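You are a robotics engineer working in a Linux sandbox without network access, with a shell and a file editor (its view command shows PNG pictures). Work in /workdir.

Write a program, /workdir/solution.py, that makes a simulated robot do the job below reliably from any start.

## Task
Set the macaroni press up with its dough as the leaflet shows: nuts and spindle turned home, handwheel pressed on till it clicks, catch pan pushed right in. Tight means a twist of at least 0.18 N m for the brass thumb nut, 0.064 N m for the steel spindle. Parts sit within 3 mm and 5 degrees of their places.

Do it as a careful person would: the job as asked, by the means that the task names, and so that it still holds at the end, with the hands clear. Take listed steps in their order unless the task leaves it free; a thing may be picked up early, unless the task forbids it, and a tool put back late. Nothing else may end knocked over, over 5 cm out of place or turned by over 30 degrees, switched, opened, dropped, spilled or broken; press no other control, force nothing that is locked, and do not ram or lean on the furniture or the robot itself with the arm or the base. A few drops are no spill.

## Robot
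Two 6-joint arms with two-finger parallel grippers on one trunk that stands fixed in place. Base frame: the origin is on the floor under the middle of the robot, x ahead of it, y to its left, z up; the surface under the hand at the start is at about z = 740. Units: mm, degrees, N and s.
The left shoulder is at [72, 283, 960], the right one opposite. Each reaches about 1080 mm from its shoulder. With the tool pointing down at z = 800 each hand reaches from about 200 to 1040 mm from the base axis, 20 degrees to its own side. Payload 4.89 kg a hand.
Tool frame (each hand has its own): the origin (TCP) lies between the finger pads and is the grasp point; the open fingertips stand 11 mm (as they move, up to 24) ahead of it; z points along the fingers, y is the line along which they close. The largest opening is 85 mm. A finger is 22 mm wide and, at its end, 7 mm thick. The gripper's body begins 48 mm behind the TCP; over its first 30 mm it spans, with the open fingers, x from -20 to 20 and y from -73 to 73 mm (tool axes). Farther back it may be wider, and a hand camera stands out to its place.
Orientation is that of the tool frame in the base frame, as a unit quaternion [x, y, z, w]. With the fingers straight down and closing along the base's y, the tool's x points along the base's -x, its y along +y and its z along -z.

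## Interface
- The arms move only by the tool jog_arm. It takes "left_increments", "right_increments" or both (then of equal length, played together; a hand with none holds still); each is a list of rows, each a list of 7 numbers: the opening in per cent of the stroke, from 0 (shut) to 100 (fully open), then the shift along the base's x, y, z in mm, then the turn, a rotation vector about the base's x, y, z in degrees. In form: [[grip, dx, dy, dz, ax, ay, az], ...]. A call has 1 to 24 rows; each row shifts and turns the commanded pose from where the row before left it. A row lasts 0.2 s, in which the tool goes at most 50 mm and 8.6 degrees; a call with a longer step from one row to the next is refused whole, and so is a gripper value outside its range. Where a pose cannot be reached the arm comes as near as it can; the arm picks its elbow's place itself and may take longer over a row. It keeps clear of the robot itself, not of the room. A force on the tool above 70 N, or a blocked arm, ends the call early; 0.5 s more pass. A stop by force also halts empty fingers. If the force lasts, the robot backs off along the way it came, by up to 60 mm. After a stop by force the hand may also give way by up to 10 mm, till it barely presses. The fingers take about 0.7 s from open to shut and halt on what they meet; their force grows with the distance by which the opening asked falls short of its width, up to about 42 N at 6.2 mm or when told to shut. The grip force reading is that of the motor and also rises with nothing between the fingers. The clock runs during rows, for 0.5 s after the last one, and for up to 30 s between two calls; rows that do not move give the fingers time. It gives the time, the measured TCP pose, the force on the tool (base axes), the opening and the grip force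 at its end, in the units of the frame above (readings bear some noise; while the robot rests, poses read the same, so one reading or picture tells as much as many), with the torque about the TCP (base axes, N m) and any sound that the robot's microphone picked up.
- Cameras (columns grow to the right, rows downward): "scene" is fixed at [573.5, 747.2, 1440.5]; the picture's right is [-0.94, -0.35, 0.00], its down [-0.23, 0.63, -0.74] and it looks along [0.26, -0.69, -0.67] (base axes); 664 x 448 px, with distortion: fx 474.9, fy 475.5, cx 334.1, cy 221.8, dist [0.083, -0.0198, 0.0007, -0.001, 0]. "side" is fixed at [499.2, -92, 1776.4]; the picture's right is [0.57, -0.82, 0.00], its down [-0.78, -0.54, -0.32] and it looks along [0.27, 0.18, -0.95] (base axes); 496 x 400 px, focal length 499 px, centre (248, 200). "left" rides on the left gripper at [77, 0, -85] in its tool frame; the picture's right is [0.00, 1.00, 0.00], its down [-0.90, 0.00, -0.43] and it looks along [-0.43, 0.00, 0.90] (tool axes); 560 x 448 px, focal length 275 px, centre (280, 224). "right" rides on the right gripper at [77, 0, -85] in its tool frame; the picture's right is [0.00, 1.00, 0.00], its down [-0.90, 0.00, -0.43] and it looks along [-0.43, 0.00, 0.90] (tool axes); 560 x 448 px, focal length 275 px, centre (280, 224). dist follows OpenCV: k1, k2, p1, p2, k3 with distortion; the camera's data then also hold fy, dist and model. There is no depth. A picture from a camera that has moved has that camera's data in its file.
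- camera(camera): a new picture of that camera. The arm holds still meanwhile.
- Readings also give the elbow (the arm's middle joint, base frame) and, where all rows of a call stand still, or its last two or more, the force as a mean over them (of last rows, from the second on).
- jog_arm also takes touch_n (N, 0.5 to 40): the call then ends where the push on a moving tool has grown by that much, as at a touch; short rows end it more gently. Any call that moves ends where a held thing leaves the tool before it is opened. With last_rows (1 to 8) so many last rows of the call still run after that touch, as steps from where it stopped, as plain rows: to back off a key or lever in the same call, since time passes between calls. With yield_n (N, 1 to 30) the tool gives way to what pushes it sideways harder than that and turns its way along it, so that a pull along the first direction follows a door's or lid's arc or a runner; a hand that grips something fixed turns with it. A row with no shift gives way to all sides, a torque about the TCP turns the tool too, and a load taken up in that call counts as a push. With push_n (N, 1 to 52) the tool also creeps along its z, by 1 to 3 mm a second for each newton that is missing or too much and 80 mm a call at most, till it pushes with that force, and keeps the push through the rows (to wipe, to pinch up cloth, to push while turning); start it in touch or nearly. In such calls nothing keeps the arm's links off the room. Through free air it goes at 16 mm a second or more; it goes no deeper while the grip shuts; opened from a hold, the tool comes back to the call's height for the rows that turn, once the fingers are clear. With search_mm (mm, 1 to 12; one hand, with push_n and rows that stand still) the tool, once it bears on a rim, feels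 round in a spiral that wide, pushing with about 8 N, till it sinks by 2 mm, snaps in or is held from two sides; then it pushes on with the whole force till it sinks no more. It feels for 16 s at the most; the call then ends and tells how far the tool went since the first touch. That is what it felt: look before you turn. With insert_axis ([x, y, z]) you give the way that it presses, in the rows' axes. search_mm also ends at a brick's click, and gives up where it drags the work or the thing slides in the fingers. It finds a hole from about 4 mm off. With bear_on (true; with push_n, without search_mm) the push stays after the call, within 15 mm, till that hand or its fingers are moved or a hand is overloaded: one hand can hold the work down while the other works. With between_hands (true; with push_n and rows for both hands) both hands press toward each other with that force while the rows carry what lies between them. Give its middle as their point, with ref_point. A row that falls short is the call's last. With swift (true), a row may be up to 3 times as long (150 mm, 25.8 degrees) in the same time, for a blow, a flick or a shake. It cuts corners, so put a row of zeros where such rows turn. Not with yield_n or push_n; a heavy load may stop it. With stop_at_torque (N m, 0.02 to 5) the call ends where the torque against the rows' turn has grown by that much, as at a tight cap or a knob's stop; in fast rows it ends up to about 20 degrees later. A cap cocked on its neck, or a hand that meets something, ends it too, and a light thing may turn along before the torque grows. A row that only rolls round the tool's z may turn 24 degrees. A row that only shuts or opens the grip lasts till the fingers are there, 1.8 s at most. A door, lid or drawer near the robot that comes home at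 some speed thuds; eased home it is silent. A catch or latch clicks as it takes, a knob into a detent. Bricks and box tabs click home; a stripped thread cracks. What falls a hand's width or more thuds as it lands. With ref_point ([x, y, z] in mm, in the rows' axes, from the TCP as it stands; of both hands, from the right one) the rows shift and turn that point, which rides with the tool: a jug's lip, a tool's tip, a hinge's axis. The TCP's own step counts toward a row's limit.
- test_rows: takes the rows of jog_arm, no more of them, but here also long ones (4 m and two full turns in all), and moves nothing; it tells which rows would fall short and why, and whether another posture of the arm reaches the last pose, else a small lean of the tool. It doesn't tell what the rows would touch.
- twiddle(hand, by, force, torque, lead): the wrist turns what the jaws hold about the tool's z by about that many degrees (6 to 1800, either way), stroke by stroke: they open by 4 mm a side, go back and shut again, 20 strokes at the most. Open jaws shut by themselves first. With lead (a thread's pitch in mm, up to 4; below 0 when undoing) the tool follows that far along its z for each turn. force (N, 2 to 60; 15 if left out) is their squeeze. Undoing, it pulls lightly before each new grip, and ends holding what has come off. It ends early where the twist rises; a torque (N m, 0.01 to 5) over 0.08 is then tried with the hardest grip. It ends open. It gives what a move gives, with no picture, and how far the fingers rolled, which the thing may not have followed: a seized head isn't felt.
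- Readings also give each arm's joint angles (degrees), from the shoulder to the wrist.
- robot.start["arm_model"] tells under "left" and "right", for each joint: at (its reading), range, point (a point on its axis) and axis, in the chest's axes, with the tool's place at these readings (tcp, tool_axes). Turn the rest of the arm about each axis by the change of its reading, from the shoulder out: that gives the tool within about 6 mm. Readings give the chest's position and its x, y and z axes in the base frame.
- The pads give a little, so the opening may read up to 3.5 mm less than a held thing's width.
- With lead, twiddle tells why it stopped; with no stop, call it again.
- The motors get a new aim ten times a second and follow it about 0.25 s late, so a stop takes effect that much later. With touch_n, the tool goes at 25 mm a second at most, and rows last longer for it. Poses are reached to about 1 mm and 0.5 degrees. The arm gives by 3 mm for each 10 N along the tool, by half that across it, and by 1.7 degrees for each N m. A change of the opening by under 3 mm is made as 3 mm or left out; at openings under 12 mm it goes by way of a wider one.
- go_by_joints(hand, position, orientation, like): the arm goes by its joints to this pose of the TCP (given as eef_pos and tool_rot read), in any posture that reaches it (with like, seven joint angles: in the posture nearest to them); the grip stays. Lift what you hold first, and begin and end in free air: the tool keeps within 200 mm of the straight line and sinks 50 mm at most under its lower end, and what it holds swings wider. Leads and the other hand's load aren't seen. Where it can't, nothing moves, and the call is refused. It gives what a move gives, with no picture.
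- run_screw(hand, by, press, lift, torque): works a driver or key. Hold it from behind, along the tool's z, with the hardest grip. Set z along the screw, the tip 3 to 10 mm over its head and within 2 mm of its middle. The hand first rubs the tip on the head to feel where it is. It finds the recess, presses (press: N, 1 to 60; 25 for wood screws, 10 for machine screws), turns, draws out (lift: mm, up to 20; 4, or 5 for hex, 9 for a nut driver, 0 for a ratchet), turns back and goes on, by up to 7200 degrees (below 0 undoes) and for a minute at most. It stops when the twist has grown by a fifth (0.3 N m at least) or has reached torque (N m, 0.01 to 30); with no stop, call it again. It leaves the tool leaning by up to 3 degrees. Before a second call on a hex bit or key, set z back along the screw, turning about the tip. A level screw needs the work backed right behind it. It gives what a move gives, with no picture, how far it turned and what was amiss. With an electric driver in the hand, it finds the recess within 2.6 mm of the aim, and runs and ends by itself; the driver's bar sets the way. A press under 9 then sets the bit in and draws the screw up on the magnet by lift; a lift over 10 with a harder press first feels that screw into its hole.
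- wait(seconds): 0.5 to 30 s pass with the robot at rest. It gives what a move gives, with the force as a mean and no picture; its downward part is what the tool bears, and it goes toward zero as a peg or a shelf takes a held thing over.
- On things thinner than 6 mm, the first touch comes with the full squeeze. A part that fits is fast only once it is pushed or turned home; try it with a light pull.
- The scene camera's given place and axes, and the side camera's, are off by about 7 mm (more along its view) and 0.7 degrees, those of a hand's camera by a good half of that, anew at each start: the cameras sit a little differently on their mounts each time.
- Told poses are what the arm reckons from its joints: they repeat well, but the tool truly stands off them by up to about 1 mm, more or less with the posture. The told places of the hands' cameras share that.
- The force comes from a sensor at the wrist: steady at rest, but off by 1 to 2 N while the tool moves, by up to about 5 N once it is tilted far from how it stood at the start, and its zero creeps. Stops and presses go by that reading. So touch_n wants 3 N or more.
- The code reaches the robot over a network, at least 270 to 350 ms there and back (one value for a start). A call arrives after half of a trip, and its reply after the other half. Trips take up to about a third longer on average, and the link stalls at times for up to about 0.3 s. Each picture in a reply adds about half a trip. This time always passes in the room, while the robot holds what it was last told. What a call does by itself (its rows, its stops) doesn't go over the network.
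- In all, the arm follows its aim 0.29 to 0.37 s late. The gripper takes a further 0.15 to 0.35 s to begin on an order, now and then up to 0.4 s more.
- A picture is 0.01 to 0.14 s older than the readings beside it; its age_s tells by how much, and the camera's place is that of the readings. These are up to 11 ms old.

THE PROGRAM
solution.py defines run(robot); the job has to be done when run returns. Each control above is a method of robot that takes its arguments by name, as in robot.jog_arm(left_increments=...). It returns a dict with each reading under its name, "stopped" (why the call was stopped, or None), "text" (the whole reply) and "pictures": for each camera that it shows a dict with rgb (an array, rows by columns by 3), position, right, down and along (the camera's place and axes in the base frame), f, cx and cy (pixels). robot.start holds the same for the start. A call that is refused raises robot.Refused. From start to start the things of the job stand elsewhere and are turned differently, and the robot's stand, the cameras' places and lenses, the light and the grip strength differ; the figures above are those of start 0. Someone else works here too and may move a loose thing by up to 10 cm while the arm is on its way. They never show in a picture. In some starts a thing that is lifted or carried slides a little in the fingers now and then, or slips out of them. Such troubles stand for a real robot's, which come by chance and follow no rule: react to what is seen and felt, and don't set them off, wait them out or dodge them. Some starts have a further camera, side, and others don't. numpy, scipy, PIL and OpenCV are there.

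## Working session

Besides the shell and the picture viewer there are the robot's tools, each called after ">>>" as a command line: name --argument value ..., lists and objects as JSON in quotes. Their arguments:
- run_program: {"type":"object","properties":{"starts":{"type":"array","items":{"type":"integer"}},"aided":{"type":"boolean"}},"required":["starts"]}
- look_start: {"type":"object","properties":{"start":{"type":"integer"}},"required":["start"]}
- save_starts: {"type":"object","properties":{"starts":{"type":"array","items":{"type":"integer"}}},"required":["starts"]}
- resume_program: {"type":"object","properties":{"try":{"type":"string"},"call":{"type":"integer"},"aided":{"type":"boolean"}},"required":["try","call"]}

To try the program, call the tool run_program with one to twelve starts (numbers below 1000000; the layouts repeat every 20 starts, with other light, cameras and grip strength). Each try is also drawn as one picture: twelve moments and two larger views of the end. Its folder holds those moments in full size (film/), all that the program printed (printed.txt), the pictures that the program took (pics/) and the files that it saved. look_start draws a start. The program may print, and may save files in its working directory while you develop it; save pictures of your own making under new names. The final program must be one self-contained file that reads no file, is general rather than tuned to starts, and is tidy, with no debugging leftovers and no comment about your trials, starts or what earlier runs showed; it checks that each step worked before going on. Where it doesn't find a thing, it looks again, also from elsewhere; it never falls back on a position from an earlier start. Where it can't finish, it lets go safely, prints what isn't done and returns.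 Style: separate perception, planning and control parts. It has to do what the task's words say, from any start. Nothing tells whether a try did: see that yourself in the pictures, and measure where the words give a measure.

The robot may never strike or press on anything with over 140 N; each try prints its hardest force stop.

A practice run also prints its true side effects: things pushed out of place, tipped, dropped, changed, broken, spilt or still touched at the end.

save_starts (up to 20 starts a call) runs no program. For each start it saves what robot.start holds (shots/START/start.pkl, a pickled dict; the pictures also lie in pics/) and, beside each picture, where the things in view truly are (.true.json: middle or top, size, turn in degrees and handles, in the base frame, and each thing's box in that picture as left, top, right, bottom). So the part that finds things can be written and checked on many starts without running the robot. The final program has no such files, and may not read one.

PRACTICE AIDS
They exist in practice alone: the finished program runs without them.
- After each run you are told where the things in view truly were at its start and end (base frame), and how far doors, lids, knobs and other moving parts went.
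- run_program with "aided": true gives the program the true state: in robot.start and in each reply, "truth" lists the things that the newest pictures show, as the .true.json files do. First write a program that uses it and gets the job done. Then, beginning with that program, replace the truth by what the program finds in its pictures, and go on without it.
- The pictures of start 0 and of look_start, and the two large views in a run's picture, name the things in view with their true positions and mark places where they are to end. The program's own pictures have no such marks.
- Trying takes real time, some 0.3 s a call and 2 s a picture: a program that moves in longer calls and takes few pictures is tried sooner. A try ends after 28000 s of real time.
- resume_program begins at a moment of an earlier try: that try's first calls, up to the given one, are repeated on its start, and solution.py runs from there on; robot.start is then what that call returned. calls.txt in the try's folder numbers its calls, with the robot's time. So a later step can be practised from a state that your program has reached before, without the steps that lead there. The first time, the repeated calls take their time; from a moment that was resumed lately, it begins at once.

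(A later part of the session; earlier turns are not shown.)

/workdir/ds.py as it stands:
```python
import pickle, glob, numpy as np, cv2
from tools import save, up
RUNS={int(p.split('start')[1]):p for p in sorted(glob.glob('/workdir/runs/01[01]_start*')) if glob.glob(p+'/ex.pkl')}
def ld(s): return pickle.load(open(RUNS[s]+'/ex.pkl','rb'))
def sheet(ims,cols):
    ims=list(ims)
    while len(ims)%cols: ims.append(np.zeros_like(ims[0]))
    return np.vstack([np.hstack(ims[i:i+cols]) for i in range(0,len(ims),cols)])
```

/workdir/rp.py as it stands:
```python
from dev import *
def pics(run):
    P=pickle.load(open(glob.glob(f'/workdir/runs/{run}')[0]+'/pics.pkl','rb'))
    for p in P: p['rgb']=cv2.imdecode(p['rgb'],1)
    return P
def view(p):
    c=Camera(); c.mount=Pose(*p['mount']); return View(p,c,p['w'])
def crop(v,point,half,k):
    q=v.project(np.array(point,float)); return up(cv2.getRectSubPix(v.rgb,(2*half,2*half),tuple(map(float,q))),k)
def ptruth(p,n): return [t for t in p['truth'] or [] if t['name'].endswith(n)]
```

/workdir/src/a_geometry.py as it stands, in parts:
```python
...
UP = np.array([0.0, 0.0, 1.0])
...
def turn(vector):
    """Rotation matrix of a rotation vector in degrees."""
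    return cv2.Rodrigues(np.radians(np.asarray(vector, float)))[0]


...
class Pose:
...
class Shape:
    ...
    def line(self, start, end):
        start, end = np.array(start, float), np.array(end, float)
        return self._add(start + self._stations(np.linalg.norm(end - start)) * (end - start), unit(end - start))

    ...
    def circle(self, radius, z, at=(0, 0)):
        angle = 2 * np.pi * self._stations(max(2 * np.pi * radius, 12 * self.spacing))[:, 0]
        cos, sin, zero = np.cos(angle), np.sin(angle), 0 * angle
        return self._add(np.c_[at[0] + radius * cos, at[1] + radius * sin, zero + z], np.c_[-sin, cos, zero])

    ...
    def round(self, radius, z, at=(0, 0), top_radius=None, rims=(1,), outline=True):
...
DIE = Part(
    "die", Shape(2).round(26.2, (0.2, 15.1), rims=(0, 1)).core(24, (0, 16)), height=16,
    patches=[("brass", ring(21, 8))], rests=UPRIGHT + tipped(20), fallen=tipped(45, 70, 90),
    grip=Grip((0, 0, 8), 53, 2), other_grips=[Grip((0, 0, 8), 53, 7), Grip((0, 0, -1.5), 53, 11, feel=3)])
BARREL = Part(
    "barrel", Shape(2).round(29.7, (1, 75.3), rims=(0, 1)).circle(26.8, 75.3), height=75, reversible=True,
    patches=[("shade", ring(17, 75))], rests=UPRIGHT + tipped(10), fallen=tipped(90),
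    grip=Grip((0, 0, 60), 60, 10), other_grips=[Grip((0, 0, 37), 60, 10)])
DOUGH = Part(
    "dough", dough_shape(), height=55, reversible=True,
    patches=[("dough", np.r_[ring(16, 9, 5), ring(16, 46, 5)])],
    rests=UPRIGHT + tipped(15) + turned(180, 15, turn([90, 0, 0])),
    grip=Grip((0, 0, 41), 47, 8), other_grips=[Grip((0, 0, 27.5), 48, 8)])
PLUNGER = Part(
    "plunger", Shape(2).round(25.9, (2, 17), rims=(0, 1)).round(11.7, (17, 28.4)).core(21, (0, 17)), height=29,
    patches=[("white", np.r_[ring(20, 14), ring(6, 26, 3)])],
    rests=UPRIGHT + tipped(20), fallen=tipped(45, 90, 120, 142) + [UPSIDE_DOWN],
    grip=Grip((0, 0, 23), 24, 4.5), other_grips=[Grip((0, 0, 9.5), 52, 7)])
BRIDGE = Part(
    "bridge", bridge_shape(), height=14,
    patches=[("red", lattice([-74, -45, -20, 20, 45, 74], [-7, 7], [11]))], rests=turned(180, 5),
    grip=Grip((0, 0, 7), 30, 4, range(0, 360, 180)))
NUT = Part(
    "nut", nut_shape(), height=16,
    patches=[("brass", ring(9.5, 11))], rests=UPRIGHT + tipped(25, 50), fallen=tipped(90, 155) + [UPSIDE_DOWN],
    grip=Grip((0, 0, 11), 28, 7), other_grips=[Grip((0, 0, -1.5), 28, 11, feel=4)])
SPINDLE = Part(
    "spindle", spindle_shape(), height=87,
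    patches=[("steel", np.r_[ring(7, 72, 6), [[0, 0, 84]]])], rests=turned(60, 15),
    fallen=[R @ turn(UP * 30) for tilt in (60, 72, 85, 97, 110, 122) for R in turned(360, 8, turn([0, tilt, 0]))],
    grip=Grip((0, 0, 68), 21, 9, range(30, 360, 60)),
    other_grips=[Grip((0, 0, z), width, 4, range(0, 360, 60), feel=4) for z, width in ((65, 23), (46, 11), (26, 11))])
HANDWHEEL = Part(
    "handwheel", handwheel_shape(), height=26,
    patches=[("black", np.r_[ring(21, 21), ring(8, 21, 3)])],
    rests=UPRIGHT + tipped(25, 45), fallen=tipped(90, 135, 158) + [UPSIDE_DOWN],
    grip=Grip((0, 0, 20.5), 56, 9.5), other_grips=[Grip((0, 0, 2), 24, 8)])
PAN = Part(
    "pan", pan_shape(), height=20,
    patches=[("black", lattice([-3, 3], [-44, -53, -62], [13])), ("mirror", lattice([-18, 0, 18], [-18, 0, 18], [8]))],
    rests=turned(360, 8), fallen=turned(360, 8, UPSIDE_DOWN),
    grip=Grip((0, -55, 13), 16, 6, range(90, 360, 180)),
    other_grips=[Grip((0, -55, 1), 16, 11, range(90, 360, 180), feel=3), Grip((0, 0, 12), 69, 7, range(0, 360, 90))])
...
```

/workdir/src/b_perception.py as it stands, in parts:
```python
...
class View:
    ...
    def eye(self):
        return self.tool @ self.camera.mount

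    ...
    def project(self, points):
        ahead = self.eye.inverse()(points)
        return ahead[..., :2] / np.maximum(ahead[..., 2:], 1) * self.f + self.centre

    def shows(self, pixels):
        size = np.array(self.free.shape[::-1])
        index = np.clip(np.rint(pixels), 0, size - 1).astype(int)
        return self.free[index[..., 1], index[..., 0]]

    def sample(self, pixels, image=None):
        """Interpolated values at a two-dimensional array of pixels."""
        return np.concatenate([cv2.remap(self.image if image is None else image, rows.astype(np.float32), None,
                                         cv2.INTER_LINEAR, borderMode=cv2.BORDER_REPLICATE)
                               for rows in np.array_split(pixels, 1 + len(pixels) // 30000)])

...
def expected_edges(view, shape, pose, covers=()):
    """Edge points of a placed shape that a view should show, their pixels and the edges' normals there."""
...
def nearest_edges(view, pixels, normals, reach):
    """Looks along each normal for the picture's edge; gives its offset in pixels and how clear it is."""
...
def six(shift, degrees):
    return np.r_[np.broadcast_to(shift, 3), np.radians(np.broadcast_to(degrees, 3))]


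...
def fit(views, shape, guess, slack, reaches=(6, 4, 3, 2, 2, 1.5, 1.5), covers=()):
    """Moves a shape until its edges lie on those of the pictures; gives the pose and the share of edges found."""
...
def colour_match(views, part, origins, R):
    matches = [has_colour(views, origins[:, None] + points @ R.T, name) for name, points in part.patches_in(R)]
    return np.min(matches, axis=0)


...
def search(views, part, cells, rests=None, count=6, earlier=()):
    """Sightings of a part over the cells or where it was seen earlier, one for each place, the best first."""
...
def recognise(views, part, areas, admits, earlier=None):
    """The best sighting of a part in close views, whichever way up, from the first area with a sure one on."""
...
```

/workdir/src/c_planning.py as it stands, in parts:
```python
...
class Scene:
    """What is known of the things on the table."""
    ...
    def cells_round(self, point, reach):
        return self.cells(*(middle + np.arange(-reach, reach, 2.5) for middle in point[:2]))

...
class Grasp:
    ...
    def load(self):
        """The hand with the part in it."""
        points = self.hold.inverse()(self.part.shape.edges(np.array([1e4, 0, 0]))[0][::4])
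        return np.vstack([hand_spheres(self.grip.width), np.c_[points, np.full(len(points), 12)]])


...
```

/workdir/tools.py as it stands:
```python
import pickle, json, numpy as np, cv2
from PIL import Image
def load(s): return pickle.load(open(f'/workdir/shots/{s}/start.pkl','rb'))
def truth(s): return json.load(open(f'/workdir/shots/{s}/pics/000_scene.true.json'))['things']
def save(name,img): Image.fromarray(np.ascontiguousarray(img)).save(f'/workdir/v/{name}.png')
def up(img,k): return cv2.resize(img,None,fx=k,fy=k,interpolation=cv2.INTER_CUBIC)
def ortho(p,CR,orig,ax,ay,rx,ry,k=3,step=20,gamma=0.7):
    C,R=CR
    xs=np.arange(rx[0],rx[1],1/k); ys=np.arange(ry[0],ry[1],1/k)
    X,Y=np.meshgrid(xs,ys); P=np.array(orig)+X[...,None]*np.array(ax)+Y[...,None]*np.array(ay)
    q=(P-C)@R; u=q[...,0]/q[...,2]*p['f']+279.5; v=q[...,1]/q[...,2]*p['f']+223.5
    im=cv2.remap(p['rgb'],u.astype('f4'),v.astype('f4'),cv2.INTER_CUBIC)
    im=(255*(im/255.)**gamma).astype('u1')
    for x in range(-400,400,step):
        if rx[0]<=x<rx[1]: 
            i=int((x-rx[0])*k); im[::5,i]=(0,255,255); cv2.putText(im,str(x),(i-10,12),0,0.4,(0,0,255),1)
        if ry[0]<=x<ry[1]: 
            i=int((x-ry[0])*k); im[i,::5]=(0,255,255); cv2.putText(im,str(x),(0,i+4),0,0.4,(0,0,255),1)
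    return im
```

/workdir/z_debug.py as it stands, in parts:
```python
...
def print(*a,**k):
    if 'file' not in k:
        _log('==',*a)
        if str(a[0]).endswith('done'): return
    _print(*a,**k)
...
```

```bash
cd /workdir; for s in 318 316 311; do echo == $s; grep -E "recognise dough|search dough|== " runs/038_start$s/log.txt | cut -c1-200 | head -42; done
```

```text
== 318
  32.7 == right side: done
  69.0  search dough [10, 11, 12] ['0.75 [632.  335.6 748.5] y-0 t1.0', '0.21 [598.  332.1 762.9] y126 t88.9', '0.17 [625.8 365.5 761.7] y42 t98.7']
  69.0 == left side: done
  69.0 == pan found: done
 128.5 == die: done
 231.9 == barrel: done
 241.1  recognise dough [31, 32] 0.53 ev56 t0 [631.2 334.4 776.5] []
 257.3  recognise dough [31, 32, 33, 34] 0.52 ev107 t0 [631.3 334.3 776.4] []
 279.8 == dough: it gives way in the fingers
 294.3  recognise dough [36, 37] 0.42 ev22 t0 [632.1 334.6 776.5] []
 310.4  recognise dough [36, 37, 38, 39] None []
 310.4 == dough: it is not where it was
 332.6  search dough [40, 41, 42] ['0.67 [630.9 335.6 747.5] y-0 t0.9', '0.19 [596.6 334.8 762.4] y121 t89.2', '0.16 [625.3 365.8 761.2] y42 t99.4']
 349.7  recognise dough [43, 44] None []
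 365.6  recognise dough [43, 44, 45, 46] None []
 365.6 == dough: it is not where it was
 401.4  search dough [47, 48, 49, 50, 51, 52, 53] ['0.52 [632.1 334.9 748.1] y-0 t1.0', '0.13 [607.5 311.6 761. ] y107 t91.3', '0.12 [597.9 327.  764.9] y134 t93.9']
 431.5  search dough [54, 55, 56, 57, 58, 59, 60] ['0.12 [ 700.1 -125.5  775.2] y103 t93.0', '0.10 [ 607.4 -132.1  763.2] y88 t86.4', '0.10 [ 694.8 -144.9  776.2] y92 t90.6']
 447.1  recognise dough [61, 62] None []
 463.0  recognise dough [61, 62, 63, 64] None []
 463.0 == dough: it is not where it was
 484.5  search dough [65, 66, 67] ['0.67 [630.5 335.3 748.6] y0 t0.7', '0.20 [597.3 329.3 764.3] y130 t90.1', '0.19 [638.6 302.2 761.6] y166 t94.2']
 515.8  search dough [68, 69, 70, 71, 72, 73, 74] ['0.52 [631.8 334.7 748.1] y-0 t0.6', '0.16 [617.7 200.6 765.1] y90 t92.1', '0.13 [596.  337.1 765.8] y120 t91.5']
 545.8  search dough [75, 76, 77, 78, 79, 80, 81] ['0.17 [ 607.5 -146.7  756.1] y107 t85.9', '0.13 [ 695.6 -137.2  755.9] y94 t89.2', '0.11 [ 699.6 -126.3  775.2] y103 t91.4']
 561.3  recognise dough [82, 83] None []
 577.4  recognise dough [82, 83, 84, 85] None []
 577.4 == dough: it is not where it was
 612.8  search dough [86, 87, 88, 89, 90, 91, 92] ['0.51 [632.4 334.7 748.3] y-0 t1.3', '0.12 [606.3 315.6 757.8] y93 t88.8']
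 642.5  search dough [93, 94, 95, 96, 97, 98, 99] ['0.17 [ 609.  -142.6  756. ] y102 t85.1', '0.11 [ 700.4 -125.9  773.9] y104 t91.9', '0.10 [ 694.2 -144.1  773.6] y93 t90.9']
 657.8  recognise dough [100, 101] None []
 673.9  recognise dough [100, 101, 102, 103] None []
 673.9 == dough: it is not where it was
 695.3  search dough [104, 105, 106] ['0.69 [630.7 335.6 747. ] y0 t0.8', '0.17 [617.4 207.4 760.9] y90 t92.7', '0.16 [623.3 364.4 762. ] y45 t98.9']
 726.8  search dough [107, 108, 109, 110, 111, 112, 113] ['0.53 [631.7 335.2 747.8] y-0 t0.7', '0.12 [606.5 315.3 758.3] y93 t87.7']
 756.9  search dough [114, 115, 116, 117, 118, 119, 120] ['0.11 [ 607.  -134.1  764.5] y86 t86.4', '0.11 [ 694.6 -144.3  773.9] y93 t91.4', '0.11 [ 701.5 -124.2  775.7] y102 t93.0']
 772.5  recognise dough [121, 122] 0.42 ev22 t0 [632.1 334.5 776.5] []
 788.6  recognise dough [121, 122, 123, 124] None []
 788.6 == dough: it is not where it was
 824.0  search dough [125, 126, 127, 128, 129, 130, 131] ['0.54 [631.5 334.6 748.2] y0 t0.5', '0.13 [607.  314.6 759. ] y90 t85.8']
 853.9  search dough [132, 133, 134, 135, 136, 137, 138] ['0.12 [ 606.  -138.3  762.4] y84 t89.6', '0.10 [ 696.5 -196.4  773.5] y87 t90.1', '0.10 [ 701.5 -143.7  772.9] y93 t91.5']
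 869.4  recognise dough [139, 140] None []
 885.5  recognise dough [139, 140, 141, 142] None []
== 316
  35.3 == right side: done
  71.8  search dough [11, 12, 13] ['0.71 [489.  401.7 747.9] y-0 t0.8', '0.22 [468.8 224.4 761.8] y168 t83.5', '0.20 [470.  308.5 762.6] y90 t94.5']
  71.8 == left side: done
  71.8 == pan found: done
 126.2 == die: done
 237.8 == barrel: it does not go in
 248.4 == barrel: stopped in row 15 (left hand): the held thing left the tool; the commanded pose is now the measured one
 324.5 == barrel: done
 333.4  recognise dough [40, 41] 0.55 ev60 t0 [484.9 400.3 776.4] []
 349.9  recognise dough [40, 41, 42, 43] 0.58 ev141 t0 [485.2 400.4 776.2] []
 368.2 == dough: it gives way in the fingers
 383.3  recognise dough [45, 46] 0.46 ev35 t0 [485.3 399.8 776.3] []
 400.0  recognise dough [45, 46, 47, 48] 0.51 ev100 t0 [485.3 400.1 776.3] []
 429.9 == dough: stopped in row 17 (left hand): the held thing left the tool; the commanded pose is now the measured one
 450.9  search dough [50, 51, 52] ['0.68 [504.7 311.5 747.6] y0 t0.5', '0.27 [474.8 309.8 757.2] y76 t91.0', '0.26 [469.5 248.7 761.2] y90 t94.5']
 482.8  recognise dough [56, 57] None []
 498.5  recognise dough [56, 57, 58, 59] None []
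 498.5 == dough: it is not where it was
 551.3  search dough [63, 64, 65, 66, 67, 68, 69] ['0.52 [504.8 311.2 748.7] y0 t1.0']
 581.5  search dough [70, 71, 72, 73, 74, 75, 76] ['0.13 [ 497.6 -240.5  758.9] y169 t87.2', '0.10 [ 520.7 -240.2  759.5] y170 t87.0', '0.10 [ 489.9 -139.4  762.8] y89 t88.5']
 597.3  recognise dough [77, 78] None []
 613.0  recognise dough [77, 78, 79, 80] None []
 613.0 == dough: it is not where it was
 634.2  search dough [81, 82, 83] ['0.69 [505.2 312.2 748. ] y0 t0.6', '0.27 [474.2 309.2 760.2] y77 t96.1', '0.19 [466.  249.9 761.2] y91 t87.5']
 684.2  search dough [87, 88, 89, 90, 91, 92, 93] ['0.51 [504.9 311.3 749. ] y0 t0.9']
 714.0  search dough [94, 95, 96, 97, 98, 99, 100] ['0.12 [ 501.4 -241.1  773. ] y170 t88.7', '0.09 [ 508.7 -171.9  759. ] y166 t88.1', '0.09 [ 554.5 -115.   768.1] y89 t90.1']
 729.4  recognise dough [101, 102] None []
 745.3  recognise dough [101, 102, 103, 104] None []
 745.3 == dough: it is not where it was
 796.0  search dough [108, 109, 110, 111, 112, 113, 114] ['0.52 [504.8 311.  749. ] y0 t1.2', '0.15 [474.9 306.5 759.5] y76 t89.6']
 826.1  search dough [115, 116, 117, 118, 119, 120, 121] ['0.14 [ 498.  -240.4  758.8] y169 t88.2', '0.10 [ 456.6 -157.8  760. ] y89 t80.3', '0.09 [ 503.3 -220.4  752.6] y-45 t13.7']
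 841.9  recognise dough [122, 123] None []
 857.4  recognise dough [122, 123, 124, 125] None []
 857.4 == dough: it is not where it was
 878.5  search dough [126, 127, 128] ['0.67 [504.8 311.6 747.8] y0 t0.2', '0.23 [469.7 248.9 761.1] y89 t94.4', '0.18 [495.6 408.8 760.9] y-1 t89.1']
 928.4  search dough [132, 133, 134, 135, 136, 137, 138] ['0.50 [504.7 311.  749. ] y0 t1.1', '0.18 [475.4 308.7 758.1] y77 t90.0', '0.16 [470.8 254.4 774.2] y90 t95.4']
 958.4  search dough [139, 140, 141, 142, 143, 144, 145] ['0.13 [ 498.2 -240.4  759.1] y170 t88.8', '0.10 [ 520.6 -239.4  760.3] y168 t86.6', '0.10 [ 488.9 -138.2  764.2] y77 t92.8']
 973.5  recognise dough [146, 147] None []
 989.5  recognise dough [146, 147, 148, 149] None []
 989.5 == dough: it is not where it was
1039.9  search dough [153, 154, 155, 156, 157, 158, 159] ['0.53 [504.8 311.5 748.5] y0 t0.6', '0.18 [470.  250.3 764.1] y89 t94.1', '0.15 [474.7 307.1 759. ] y78 t91.5']
1070.2  search dough [160, 161, 162, 163, 164, 165, 166] ['0.14 [ 498.  -240.3  758.5] y170 t87.9', '0.10 [ 519.3 -236.6  762. ] y162 t91.6', '0.09 [ 540.4 -168.6  775.2] y-1 t94.4']
== 311
  33.7 == right side: done
  70.2  search dough [10, 11, 12] ['0.61 [595.8 394.1 766.5] y6 t92.7', '0.30 [599.7 358.5 755. ] y-90 t6.9', '0.23 [568.5 187.6 755.3] y90 t86.8']
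  70.2 == left side: done
  70.2 == pan found: done
 124.0 == die: done
 169.5 == barrel: done
 179.0  recognise dough [25, 26] 0.47 ev34 t90 [599.5 366.7 763.9] []
 194.8  recognise dough [25, 26, 27, 28] None []
 194.8 == dough: it is not where it was
 230.9  search dough [29, 30, 31, 32, 33, 34, 35] ['0.48 [595.9 394.8 766.2] y6 t92.9', '0.16 [556.4 353.8 776.4] y114 t91.3', '0.10 [569.6 330.1 763. ] y130 t90.4']
 262.3  search dough [36, 37, 38, 39, 40, 41, 42] ['0.17 [ 639.4 -298.   756. ] y1 t89.0', '0.15 [ 632.4 -327.   765.7] y168 t92.3', '0.14 [ 620.7 -201.3  773. ] y87 t92.4']
 279.1  recognise dough [43, 44] 0.47 ev32 t90 [599.6 367.  764. ] []
 295.3  recognise dough [43, 44, 45, 46] None []
 295.3 == dough: it is not where it was
 318.7  search dough [47, 48, 49] ['0.56 [596.1 394.2 765.8] y6 t92.6', '0.36 [568.8 141.1 748.4] y91 t88.0', '0.23 [599.9 357.4 750. ] y-90 t15.4']
 352.2  search dough [50, 51, 52, 53, 54, 55, 56] ['0.53 [595.9 394.9 766. ] y6 t92.9', '0.16 [574.3 368.6 751.5] y-0 t15.9', '0.12 [586.7 284.8 739.6] y-45 t10.1']
 383.2  search dough [57, 58, 59, 60, 61, 62, 63] ['0.16 [ 642.5 -267.2  754.1] y-3 t89.4', '0.14 [ 642.6 -296.2  763. ] y-3 t90.1', '0.14 [ 621.2 -197.8  766.6] y87 t89.7']
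 400.0  recognise dough [64, 65] None []
 416.0  recognise dough [64, 65, 66, 67] None []
 416.0 == dough: it is not where it was
 454.0  search dough [68, 69, 70, 71, 72, 73, 74] ['0.51 [595.9 394.5 766.3] y6 t92.7', '0.15 [584.1 363.  750.2] y-0 t6.7', '0.11 [570.2 329.  762.8] y132 t90.9']
 485.2  search dough [75, 76, 77, 78, 79, 80, 81] ['0.15 [ 642.5 -296.4  761.5] y-3 t89.0', '0.15 [ 632.7 -326.5  765.3] y169 t94.4', '0.14 [ 620.5 -201.6  773.1] y88 t91.9']
 501.6  recognise dough [82, 83] 0.45 ev27 t90 [599.4 366.6 764. ] []
 517.9  recognise dough [82, 83, 84, 85] None []
 517.9 == dough: it is not where it was
 541.1  search dough [86, 87, 88] ['0.51 [595.6 393.9 766.7] y6 t92.5', '0.38 [568.7 141.3 747.9] y91 t88.2', '0.22 [568.3 210.5 749.9] y91 t87.4']
 574.9  search dough [89, 90, 91, 92, 93, 94, 95] ['0.45 [595.9 394.6 766. ] y6 t92.4', '0.12 [583.5 362.5 749.6] y-0 t5.1', '0.12 [586.6 285.1 740.6] y-45 t9.9']
 606.4  search dough [96, 97, 98, 99, 100, 101, 102] ['0.15 [ 640.4 -299.   759.9] y0 t90.1', '0.14 [ 641.7 -275.7  754. ] y-2 t87.0', '0.12 [ 636.  -276.5  750.5] y-45 t15.2']
 623.4  recognise dough [103, 104] 0.46 ev31 t90 [599.4 366.6 764. ] []
 639.5  recognise dough [103, 104, 105, 106] 0.43 ev43 t90 [599.3 366.9 764.1] []
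 689.5  recognise dough [109, 110] 0.65 ev90 t0 [569.1 477.3 767.6] []
 734.5 == dough: done
 737.9 == dough centred: done
 783.8 == plunger: done
 840.1 == bridge: done
 896.7 == nut: stopped in row 10 (right hand): the held thing left the tool; the commanded pose is now the measured one
1295.2 == nut: done
1462.7 == nut: done
1622.1 == spindle: done
1669.7 == handwheel: done
1701.9 == pan: stopped in row 7 (left hand): the held thing left the tool; the commanded pose is now the measured one
1829.7 == pan: done
```

```bash
cd /workdir && cat dev.py | head -30; cat > t93.py <<'E'
from rp import *
ims=[]
def drawn(v,part,pose,half=75,k=2.4):
    pts,pix,nor=expected_edges(v,part.shape,pose); off,cl=nearest_edges(v,pix,nor,1.5)
    q=v.project(pose([0,0,part.height/2])); im=cv2.resize(cv2.getRectSubPix(v.rgb,(2*half,2*half),tuple(map(float,q))),None,fx=k,fy=k,interpolation=cv2.INTER_CUBIC)
    raw=im.copy()
    for p,o,c in zip(pix,off,cl):
        g=c*np.exp(-o*o/2); xy=((p-q+half)*k).astype(int); cv2.circle(im,tuple(map(int,xy)),1,(int(255*(1-g)),int(255*g),0),-1)
    return raw,im
for run,idx,pose in (('038_start318',(31,32,43,44,45,46),Pose([632,334.4,749])),('038_start316',(56,57,58,59),Pose([504.6,311,749])),('038_start311',(64,65,66,67),Pose([597,394.2,764],turn(UP*-85)@turn([0,90,0])))):
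    P=pics(run); vs=[view(P[i]) for i in idx]
    pose=fit(vs,DOUGH.shape,pose,six(3,2))[0]
    for i,v in zip(idx,vs):
        sup=fit([v],DOUGH.shape,pose,six(.01,.01),(1.5,))[1]
        pts=pose(DOUGH.patches[0][1]); t=v.sample(v.project(pts)[None],v._tones)[0]
        print(run,i,'support %.2f colour %.2f'%(sup,colour_match([v],DOUGH,pose.p[None],pose.R)[0]),'tones',np.median(t,0).round(2),t.min(0).round(2),t.max(0).round(2))
    for v in (vs[-4],vs[-1]): ims+=drawn(v,DOUGH,pose)
save('a',sheet(ims,4))
E
OMP_NUM_THREADS=1 python t93.py
```

```text
import glob
for f in sorted(glob.glob('/workdir/src/[a-z]_*.py')): exec(compile(open(f).read(),f,'exec'))
from ds import *
np.set_printoptions(precision=2,suppress=True,linewidth=170)
def tru(d,n,key='start'):
    return [t for t in d[key]['truth'] if t['name'].endswith(n)]
def stand_true(d):
    t=tru(d,'stand')[0]; R=turn(UP*t['yaw']); return Pose(np.r_[t['centre'][:2],TABLE]+20*R[:,1],R)
def draw(view,items,k=3,crop=None,pad=15,size=None):
    im=up(view.rgb,k).copy(); allp=[]
    for shape,pose in items:
        P,px,n=expected_edges(view,shape,pose); allp.append(px)
        for q in px: cv2.circle(im,tuple(((q+0.5)*k*4-2).astype(int)),3,(0,255,255),-1,cv2.LINE_AA,2)
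    if size:
        a=np.vstack(allp); c=(a.min(0)+a.max(0))/2*k if len(a) else np.array([280,224])*k
        return cv2.getRectSubPix(im,(size,size),tuple(map(float,c)))
    return im
CAL=pickle.load(open('/workdir/cal.pkl','rb'))
def camera_of(s,side):
    c=Camera(); c.mount=Pose(*CAL[s,side][:2]); return c
def stand_of(s,side): return Pose(*CAL[s,side][2:])
SIDE=dict(die='left',barrel='left',dough='left',plunger='left',pan='left',bridge='right',nut0='right',nut1='right',spindle='right',handwheel='right')
def true_of(d,n,key='start'):
    t=tru(d,n.rstrip('01'),key); return t[int(n[-1])] if n.startswith('nut') else t[0]
038_start318 31 support 0.61 colour 0.56 tones [-0.18  0.1   0.41] [-0.29  0.06  0.31] [0.01 0.17 0.53]
038_start318 32 support 0.64 colour 0.83 tones [-0.16  0.09  0.37] [-0.31  0.05  0.28] [-0.03  0.13  0.45]
038_start318 43 support 0.54 colour 0.58 tones [-0.18  0.1   0.4 ] [-0.3   0.07  0.33] [-0.05  0.17  0.55]
038_start318 44 support 0.51 colour 0.78 tones [-0.17  0.09  0.37] [-0.33  0.05  0.28] [-0.    0.13  0.45]
038_start318 45 support 0.56 colour 0.68 tones [-0.04  0.09  0.43] [-0.55  0.04  0.31] [0.16 0.22 0.57]
038_start318 46 support 0.52 colour 0.28 tones [-0.32  0.17  0.51] [-0.73  0.06  0.31] [-0.    0.31  0.7 ]
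038_start316 56 support 0.59 colour 0.16 tones [-0.24  0.14  0.48] [-0.41  0.11  0.43] [-0.12  0.23  0.65]
038_start316 57 support 0.51 colour 0.45 tones [-0.18  0.12  0.44] [-0.34  0.09  0.4 ] [-0.07  0.16  0.54]
038_start316 58 support 0.66 colour 0.68 tones [0.04 0.08 0.41] [-0.48  0.03  0.26] [0.19 0.23 0.64]
038_start316 59 support 0.62 colour 0.39 tones [-0.15  0.13  0.46] [-0.74  0.04  0.31] [0.12 0.37 0.79]
038_start311 64 support 0.56 colour 0.60 tones [-0.11  0.08  0.36] [-0.32  0.04  0.25] [0.04 0.15 0.51]
038_start311 65 support 0.64 colour 0.38 tones [0.02 0.01 0.32] [-0.23 -0.08  0.24] [0.11 0.15 0.47]
038_start311 66 support 0.67 colour 0.39 tones [-0.11  0.13  0.47] [-0.41 -0.03  0.26] [0.13 0.2  0.61]
038_start311 67 support 0.60 colour 0.56 tones [-0.09  0.11  0.45] [-0.47  0.03  0.24] [0.11 0.21 0.59]
```

View /workdir/v/a.png

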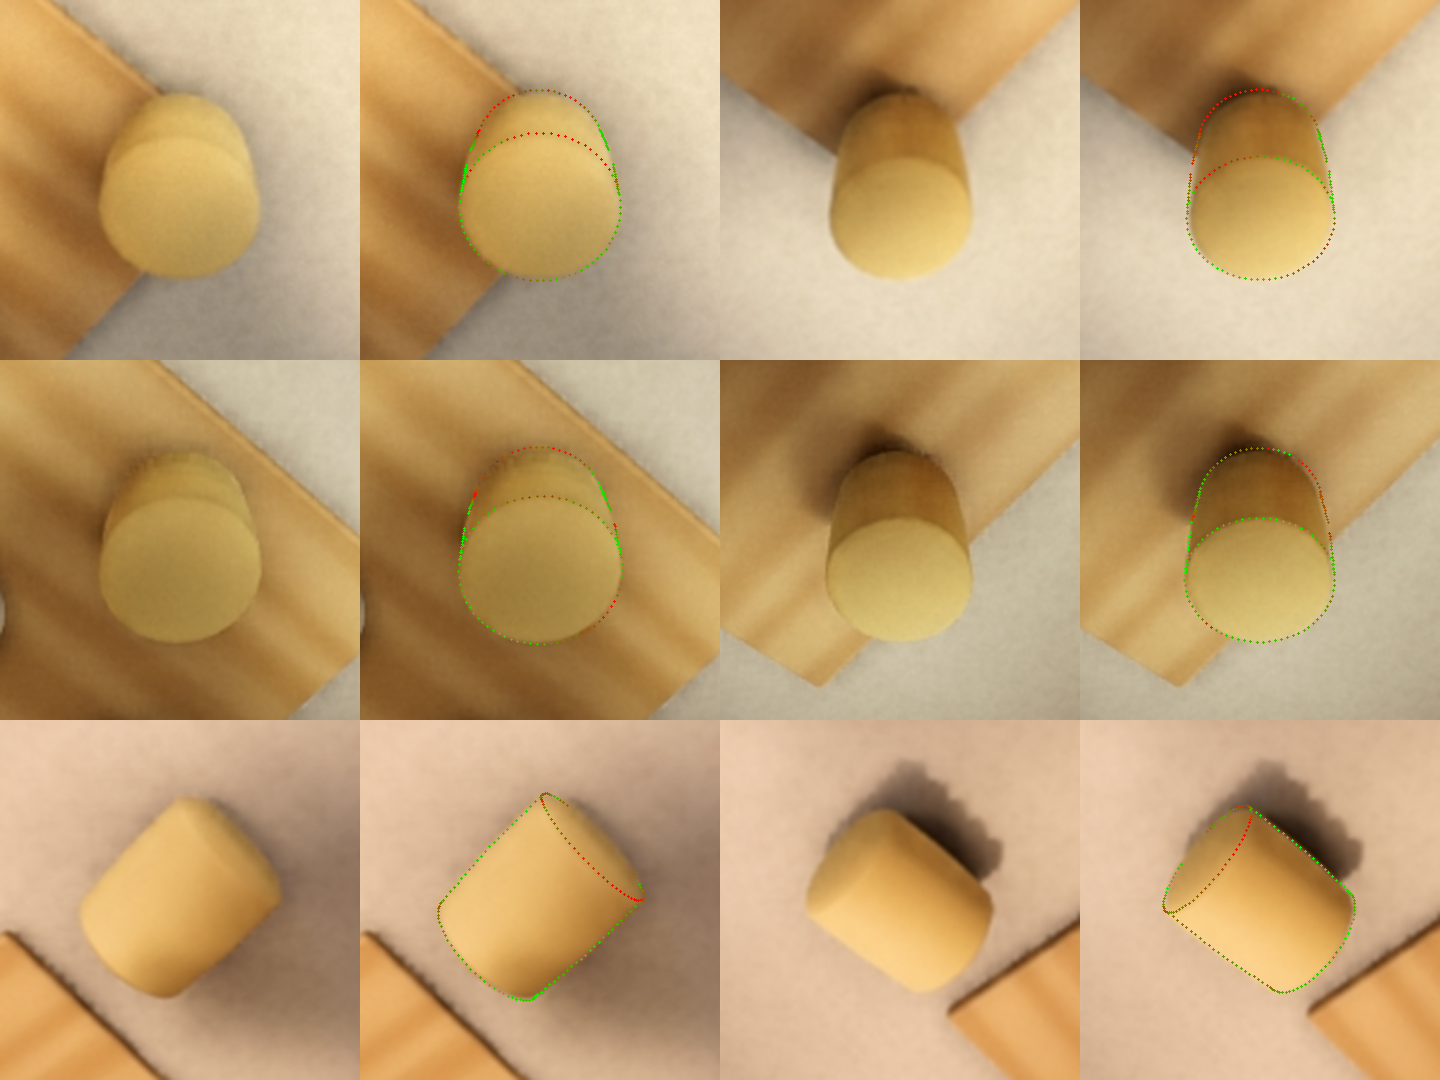

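```bash
cd /workdir && python - <<'E'
import glob,re,collections,numpy as np
S=collections.defaultdict(list)
for f in sorted(glob.glob('runs/03[0-8]_*/log.txt')):
    if '/036' in f: continue
    for l in open(f):
        m=re.search(r'recognise (\w+) \[([\d, ]+)\] (None|[\d.]+)(?: ev-?\d+ t(\d+))?',l)
        if m and m[2].count(',')==1: S[m[1]].append((0 if m[3]=='None' else float(m[3]),int(m[4] or 0),f[5:17]))
for n,v in S.items():
    a=np.array([x[0] for x in v]); print(n,len(a),'None',(a==0).sum(),'pct',np.percentile(a[a>0],[0,5,25,50,95]).round(2), [ (x[0],x[1],x[2][:3]+x[2][9:]) for x in sorted(v) if x[0]>0][:6])
for key,pat in (('held',r'held (\w+) ([\d.]+)'),('on press',r'on press (\w+) ([\d.]+)'),('search',r"search (\w+) \[\d+, \d+, \d+\] \['([\d.]+)")):
    S=collections.defaultdict(list)
    for f in sorted(glob.glob('runs/03[02378]_*/log.txt')):
        for l in open(f):
            m=re.search(pat,l)
            if m: S[m[1]].append(float(m[2]))
    print(key)
    for n,v in S.items(): print('  ',n,len(v),np.sort(v)[:6],np.percentile(v,[5,25,50]).round(2))
v=[float(l.split()[-1]) for f in glob.glob('runs/03[02378]_*/log.txt') for l in open(f) if re.search(r'^ *[\d.]+  stand ',l)]
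print('stand',len(v),np.sort(v)[:12],np.percentile(v,[5,25,50]))
v=[float(re.search(r't[\d.]+ ([\d.]+)',l)[1]) for f in glob.glob('runs/03[02378]_*/log.txt') for l in open(f) if ' calibrate ' in l]
print('calib',len(v),np.sort(v)[:12],np.percentile(v,[5,25,50]))
E
```

```text
die 133 None 5 pct [0.42 0.44 0.6  0.74 0.86] [(0.42, 0, '034245'), (0.43, 0, '034245'), (0.43, 0, '034245'), (0.43, 0, '034245'), (0.43, 0, '034245'), (0.43, 3, '034246')]
barrel 90 None 0 pct [0.43 0.46 0.63 0.68 0.77] [(0.43, 90, '035245'), (0.44, 0, '037306'), (0.44, 90, '035245'), (0.44, 90, '035245'), (0.45, 0, '035262'), (0.47, 90, '035258')]
dough 172 None 30 pct [0.42 0.44 0.55 0.63 0.79] [(0.42, 0, '038318'), (0.42, 0, '038318'), (0.43, 0, '038318'), (0.43, 90, '035246'), (0.43, 90, '035246'), (0.43, 90, '035274')]
plunger 84 None 0 pct [0.53 0.8  0.87 0.9  0.94] [(0.53, 161, '035258'), (0.74, 0, '038311'), (0.78, 0, '033239'), (0.79, 0, '035258'), (0.8, 0, '034258'), (0.81, 0, '030189')]
bridge 72 None 1 pct [0.67 0.72 0.77 0.81 0.88] [(0.67, 0, '030186'), (0.67, 6, '034252'), (0.72, 0, '033233'), (0.72, 0, '034241'), (0.73, 0, '032207'), (0.73, 4, '035267')]
nut 182 None 0 pct [0.59 0.67 0.75 0.79 0.87] [(0.59, 174, '038311'), (0.59, 180, '038311'), (0.62, 90, '038311'), (0.63, 90, '030191'), (0.63, 180, '038311'), (0.65, 180, '035258')]
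spindle 115 None 9 pct [0.42 0.45 0.54 0.61 0.68] [(0.42, 5, '035258'), (0.42, 86, '035277'), (0.43, 5, '035277'), (0.44, 0, '035277'), (0.44, 62, '035277'), (0.45, 118, '035277')]
handwheel 93 None 1 pct [0.5  0.67 0.82 0.85 0.88] [(0.5, 90, '038313'), (0.65, 31, '034258'), (0.65, 36, '030189'), (0.65, 161, '038313'), (0.66, 170, '034240'), (0.67, 165, '034252')]
pan 102 None 3 pct [0.45 0.46 0.7  0.74 0.82] [(0.45, 0, '035267'), (0.46, 0, '035267'), (0.46, 0, '035267'), (0.46, 0, '035267'), (0.46, 0, '035267'), (0.46, 0, '035267')]
holder 16 None 7 pct [0.48 0.54 0.66 0.67 0.76] [(0.48, 0, '035258'), (0.64, 0, '035258'), (0.66, 0, '035267'), (0.67, 0, '035258'), (0.67, 0, '035258'), (0.68, 0, '035258')]
held
   die 108 [0.54 0.59 0.63 0.64 0.66 0.67] [0.67 0.76 0.8 ]
   barrel 113 [0.3  0.3  0.32 0.33 0.34 0.39] [0.42 0.76 0.81]
   dough 117 [0.43 0.44 0.45 0.48 0.49 0.51] [0.52 0.63 0.68]
   plunger 97 [0.58 0.6  0.61 0.62 0.62 0.63] [0.63 0.68 0.71]
   bridge 97 [0.58 0.61 0.61 0.64 0.65 0.65] [0.65 0.7  0.75]
   nut 202 [0.59 0.62 0.64 0.65 0.65 0.67] [0.69 0.74 0.77]
   spindle 92 [0.46 0.47 0.47 0.47 0.49 0.5 ] [0.5  0.55 0.59]
   handwheel 52 [0.31 0.31 0.49 0.5  0.51 0.53] [0.5  0.55 0.62]
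   pan 48 [0. 0. 0. 0. 0. 0.] [0. 0. 0.]
on press
   die 50 [0.71 0.72 0.73 0.74 0.74 0.75] [0.73 0.78 0.82]
   barrel 50 [0.67 0.7  0.7  0.7  0.7  0.71] [0.7  0.75 0.79]
   plunger 48 [0.65 0.71 0.71 0.72 0.76 0.77] [0.71 0.82 0.85]
   bridge 48 [0.68 0.71 0.74 0.75 0.75 0.75] [0.74 0.77 0.82]
   pan 111 [0.46 0.48 0.48 0.49 0.52 0.54] [0.57 0.72 0.76]
search
   leaflet 50 [0.57 0.58 0.58 0.58 0.59 0.59] [0.58 0.61 0.64]
   bridge 71 [0.42 0.43 0.44 0.44 0.45 0.46] [0.44 0.55 0.71]
   nut 60 [0.17 0.19 0.19 0.19 0.19 0.21] [0.19 0.76 0.82]
   spindle 80 [0.31 0.33 0.33 0.33 0.34 0.34] [0.34 0.46 0.6 ]
   handwheel 80 [0.25 0.25 0.26 0.26 0.26 0.26] [0.26 0.35 0.83]
   die 51 [0.55 0.55 0.57 0.6  0.62 0.64] [0.58 0.7  0.74]
   barrel 51 [0.5  0.52 0.52 0.52 0.52 0.53] [0.52 0.59 0.64]
   dough 70 [0.   0.51 0.51 0.52 0.53 0.55] [0.52 0.62 0.68]
   plunger 70 [0.74 0.75 0.79 0.8  0.8  0.81] [0.8  0.86 0.87]
   pan 82 [0.21 0.21 0.21 0.22 0.22 0.23] [0.22 0.7  0.76]
stand 1476 [0.42 0.48 0.48 0.5  0.5  0.51 0.52 0.52 0.53 0.53 0.53 0.53] [0.64 0.71 0.76]
calib 100 [0.62 0.64 0.65 0.65 0.65 0.65 0.65 0.66 0.66 0.66 0.66 0.67] [0.65   0.7075 0.75  ]
```

```bash
cd /workdir && cat > mk_close.py <<'E'
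# data set of close views: (run, part, view indices, middle, tilt) for each recognise line
from rp import *
import re
D=[]
for f in sorted(glob.glob('runs/03[0234578]_*/log.txt')):
    run=f.split('/')[1]
    for l in open(f):
        m=re.search(r'recognise (\w+) \[([\d, ]+)\] (None|([\d.]+) ev-?\d+ t(\d+) \[([^\]]*)\])(.*)',l)
        if m: D.append(dict(run=run,part=m[1],idx=eval('['+m[2]+']'),score=float(m[4] or 0),tilt=int(m[5] or 0),mid=m[6] and np.array(m[6].split(),float),truth=eval(m[7].strip() or '[]')))
pickle.dump(D,open('close.pkl','wb')); print(len(D))
E
python mk_close.py; cat > t94.py <<'E'
from rp import *
import sys, itertools
D=pickle.load(open('close.pkl','rb')); out=[]
PART={p.name:p for p in (DIE,BARREL,DOUGH,PLUNGER,BRIDGE,NUT,SPINDLE,HANDWHEEL,PAN)}
runs=sorted({d['run'] for d in D if d['run'][:3] in ('030','032','033','037','038')})[int(sys.argv[1])::2]
for run in runs:
    P=pics(run); done=set()
    for d in D:
        if d['run']!=run or d['part'] not in ('dough','barrel','spindle','die') or len(d['idx'])!=2 or d['mid'] is None: continue
        key=(d['part'],tuple((d['mid']/15).round()),d['tilt']//45)
        if key in done: continue
        done.add(key)
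        part=PART[d['part']]; vs=[view(P[i]) for i in d['idx']]; sc=Scene(); sc.stand=Pose(*P[d['idx'][0]]['stand'])
        s=recognise(vs,part,[sc.cells_round(d['mid'],70 if part is SPINDLE else 15)],lambda s:np.linalg.norm(s.middle-d['mid'])<8)
        if not s: print('miss',run,d); continue
        sup=fit(vs,part.shape,s.pose,six(.01,.01),(1.5,))[1]; col=colour_match(vs,part,s.pose.p[None],s.pose.R)[0]
        out.append(dict(d,pose=(s.pose.p,s.pose.R),sup=sup,col=col))
pickle.dump(out,open(f'true{sys.argv[1]}.pkl','wb'))
E
export OMP_NUM_THREADS=1; (python t94.py 0 & python t94.py 1 & wait); python - <<'E'
import pickle,numpy as np
T=sum((pickle.load(open(f'/workdir/true{i}.pkl','rb')) for i in (0,1)),[])
for n in ('dough','barrel','spindle','die'):
    t=[x for x in T if x['part']==n]
    print(n,len(t),'sup',np.percentile([x['sup'] for x in t],[0,5,25,50]).round(2),'col',np.percentile([x['col'] for x in t],[0,5,25,50]).round(2))
    for x in sorted(t,key=lambda x:x['score'])[:7]: print('   ',x['run'],x['idx'],x['tilt'],x['score'],round(x['sup'],2),round(x['col'],2))
E
```

```text
1359
dough 73 sup [0.52 0.59 0.67 0.72] col [0.48 0.54 0.71 0.83]
    033_start224 [25, 26] 90 0.44 0.61 0.51
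    037_start304 [25, 26] 90 0.44 0.62 0.49
    030_start196 [37, 38] 86 0.47 0.68 0.48
    038_start311 [25, 26] 90 0.47 0.6 0.62
    030_start194 [25, 26] 90 0.48 0.54 0.79
    030_start191 [31, 32] 90 0.5 0.67 0.56
    030_start194 [31, 32] 0 0.5 0.6 0.7
barrel 60 sup [0.58 0.6  0.67 0.71] col [0.42 0.78 0.89 0.96]
    037_start306 [25, 26] 0 0.44 0.68 0.42
    032_start204 [19, 20] 0 0.54 0.59 0.83
    033_start238 [25, 26] 0 0.55 0.6 0.83
    037_start300 [19, 20] 0 0.55 0.58 0.91
    030_start194 [19, 20] 0 0.57 0.58 0.97
    033_start224 [19, 20] 0 0.58 0.62 0.88
    038_start316 [32, 33] 0 0.6 0.71 0.71
spindle 46 sup [0.49 0.53 0.59 0.63] col [0.69 0.8  0.94 0.99]
    030_start186 [81, 82] 0 0.47 0.49 0.91
    038_start311 [165, 166] 0 0.5 0.51 0.95
    030_start195 [55, 56] 0 0.52 0.55 0.9
    037_start304 [72, 73] 0 0.52 0.54 0.93
    033_start230 [69, 70] 0 0.52 0.53 0.96
    038_start310 [76, 77] 0 0.53 0.54 0.96
    030_start191 [106, 107] 0 0.54 0.59 0.85
die 62 sup [0.6  0.64 0.7  0.75] col [0.31 0.56 0.99 1.  ]
    033_start227 [13, 14] 25 0.45 0.68 0.31
    032_start207 [13, 14] 17 0.49 0.74 0.43
    030_start186 [16, 17] 14 0.53 0.7 0.61
    032_start203 [13, 14] 15 0.54 0.73 0.54
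    037_start305 [13, 14] 20 0.55 0.63 0.62
    030_start185 [13, 14] 18 0.59 0.8 0.56
    037_start300 [13, 14] 0 0.6 0.6 1.0
```

```bash
cd /workdir && cat > t95.py <<'E'
from rp import *
T=sum((pickle.load(open(f'/workdir/true{i}.pkl','rb')) for i in (0,1)),[])
T+=[dict(run='038_start318',part='dough',idx=[43,44,45,46],pose=(np.array([632,334.4,749]),np.eye(3))),dict(run='038_start316',part='dough',idx=[56,57,58,59],pose=(np.array([504.6,311,749]),np.eye(3)))]
out=dict(dough=[],wood=[],barrel=[],die=[]); cur=None
rng=np.random.default_rng(0)
for x in sorted(T,key=lambda x:x['run']):
    if x['part']=='spindle': continue
    if cur!=x['run']: cur=x['run']; P=pics(cur)
    part=dict(dough=DOUGH,barrel=BARREL,die=DIE)[x['part']]; pose=Pose(*x['pose'])
    for i in x['idx']:
        v=view(P[i]); px=v.project(pose(part.patches[0][1])); t=v.sample(px[None],v._tones)[0]
        out[x['part']].append((x['run'],i,pose.tilt,t))
        if x['part']=='barrel':
            pts=np.c_[pose.p[:2]+rng.uniform(-110,110,(200,2)),np.full(200,749)]; px=v.project(pts); t=v.sample(px[None],v._tones)[0]
            k=v.shows(px)&(t[:,2]>0.17)&(t[:,2]<0.9)&(t[:,0]>-1.0); out['wood'].append((x['run'],i,0,t[k]))
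pickle.dump(out,open('tones.pkl','wb'))
E
OMP_NUM_THREADS=1 python t95.py; cat > t96.py <<'E'
import pickle,numpy as np,cv2
from ds import save
O=pickle.load(open('tones.pkl','rb'))
def plot(sets,a,b,ra,rb,n=480):
    im=np.full((n,n,3),255,np.uint8)
    for g in np.arange(-3,3,0.1):
        x=int((g-ra[0])/(ra[1]-ra[0])*n); y=int(n-(g-rb[0])/(rb[1]-rb[0])*n); c=(120,120,120) if abs(g*2-round(g*2))<1e-6 else (225,225,225)
        cv2.line(im,(x,0),(x,n),c); cv2.line(im,(0,y),(n,y),c)
    for t,c in sets:
        for p in t: cv2.circle(im,(int((p[a]-ra[0])/(ra[1]-ra[0])*n),int(n-(p[b]-rb[0])/(rb[1]-rb[0])*n)),1,c,-1)
    return im
cat=lambda n:np.vstack([x[3] for x in O[n]])
W,Dg=cat('wood')[::2],cat('dough')
S=[(W,(200,80,0)),(Dg,(0,80,255))]
R=[(-1.2,.5),(-.15,.45),(0,1)]
save('a',np.hstack([plot(S,2,1,R[2],R[1]),plot(S,0,1,R[0],R[1]),plot(S,0,2,R[0],R[2])]))
for n in ('barrel','die','dough'): print(n,np.percentile(cat(n),[1,5,25,50,75,95,99],axis=0).round(2).T)
E
python t96.py
```

```text
barrel [[-3.07 -2.89 -1.12 -0.92 -0.77 -0.55 -0.34]
 [-0.09  0.03  0.1   0.2   0.29  0.34  0.38]
 [-0.16 -0.08  0.09  0.21  0.43  0.56  0.61]]
die [[-1.4  -1.18 -1.   -0.87 -0.73  0.07  0.2 ]
 [-0.08  0.05  0.42  0.49  0.56  0.64  0.7 ]
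 [ 0.06  0.59  1.32  1.52  1.63  1.78  1.88]]
dough [[-0.43 -0.28 -0.13 -0.06  0.    0.12  0.21]
 [-0.04 -0.    0.05  0.08  0.11  0.14  0.19]
 [ 0.1   0.19  0.31  0.37  0.42  0.48  0.58]]
```

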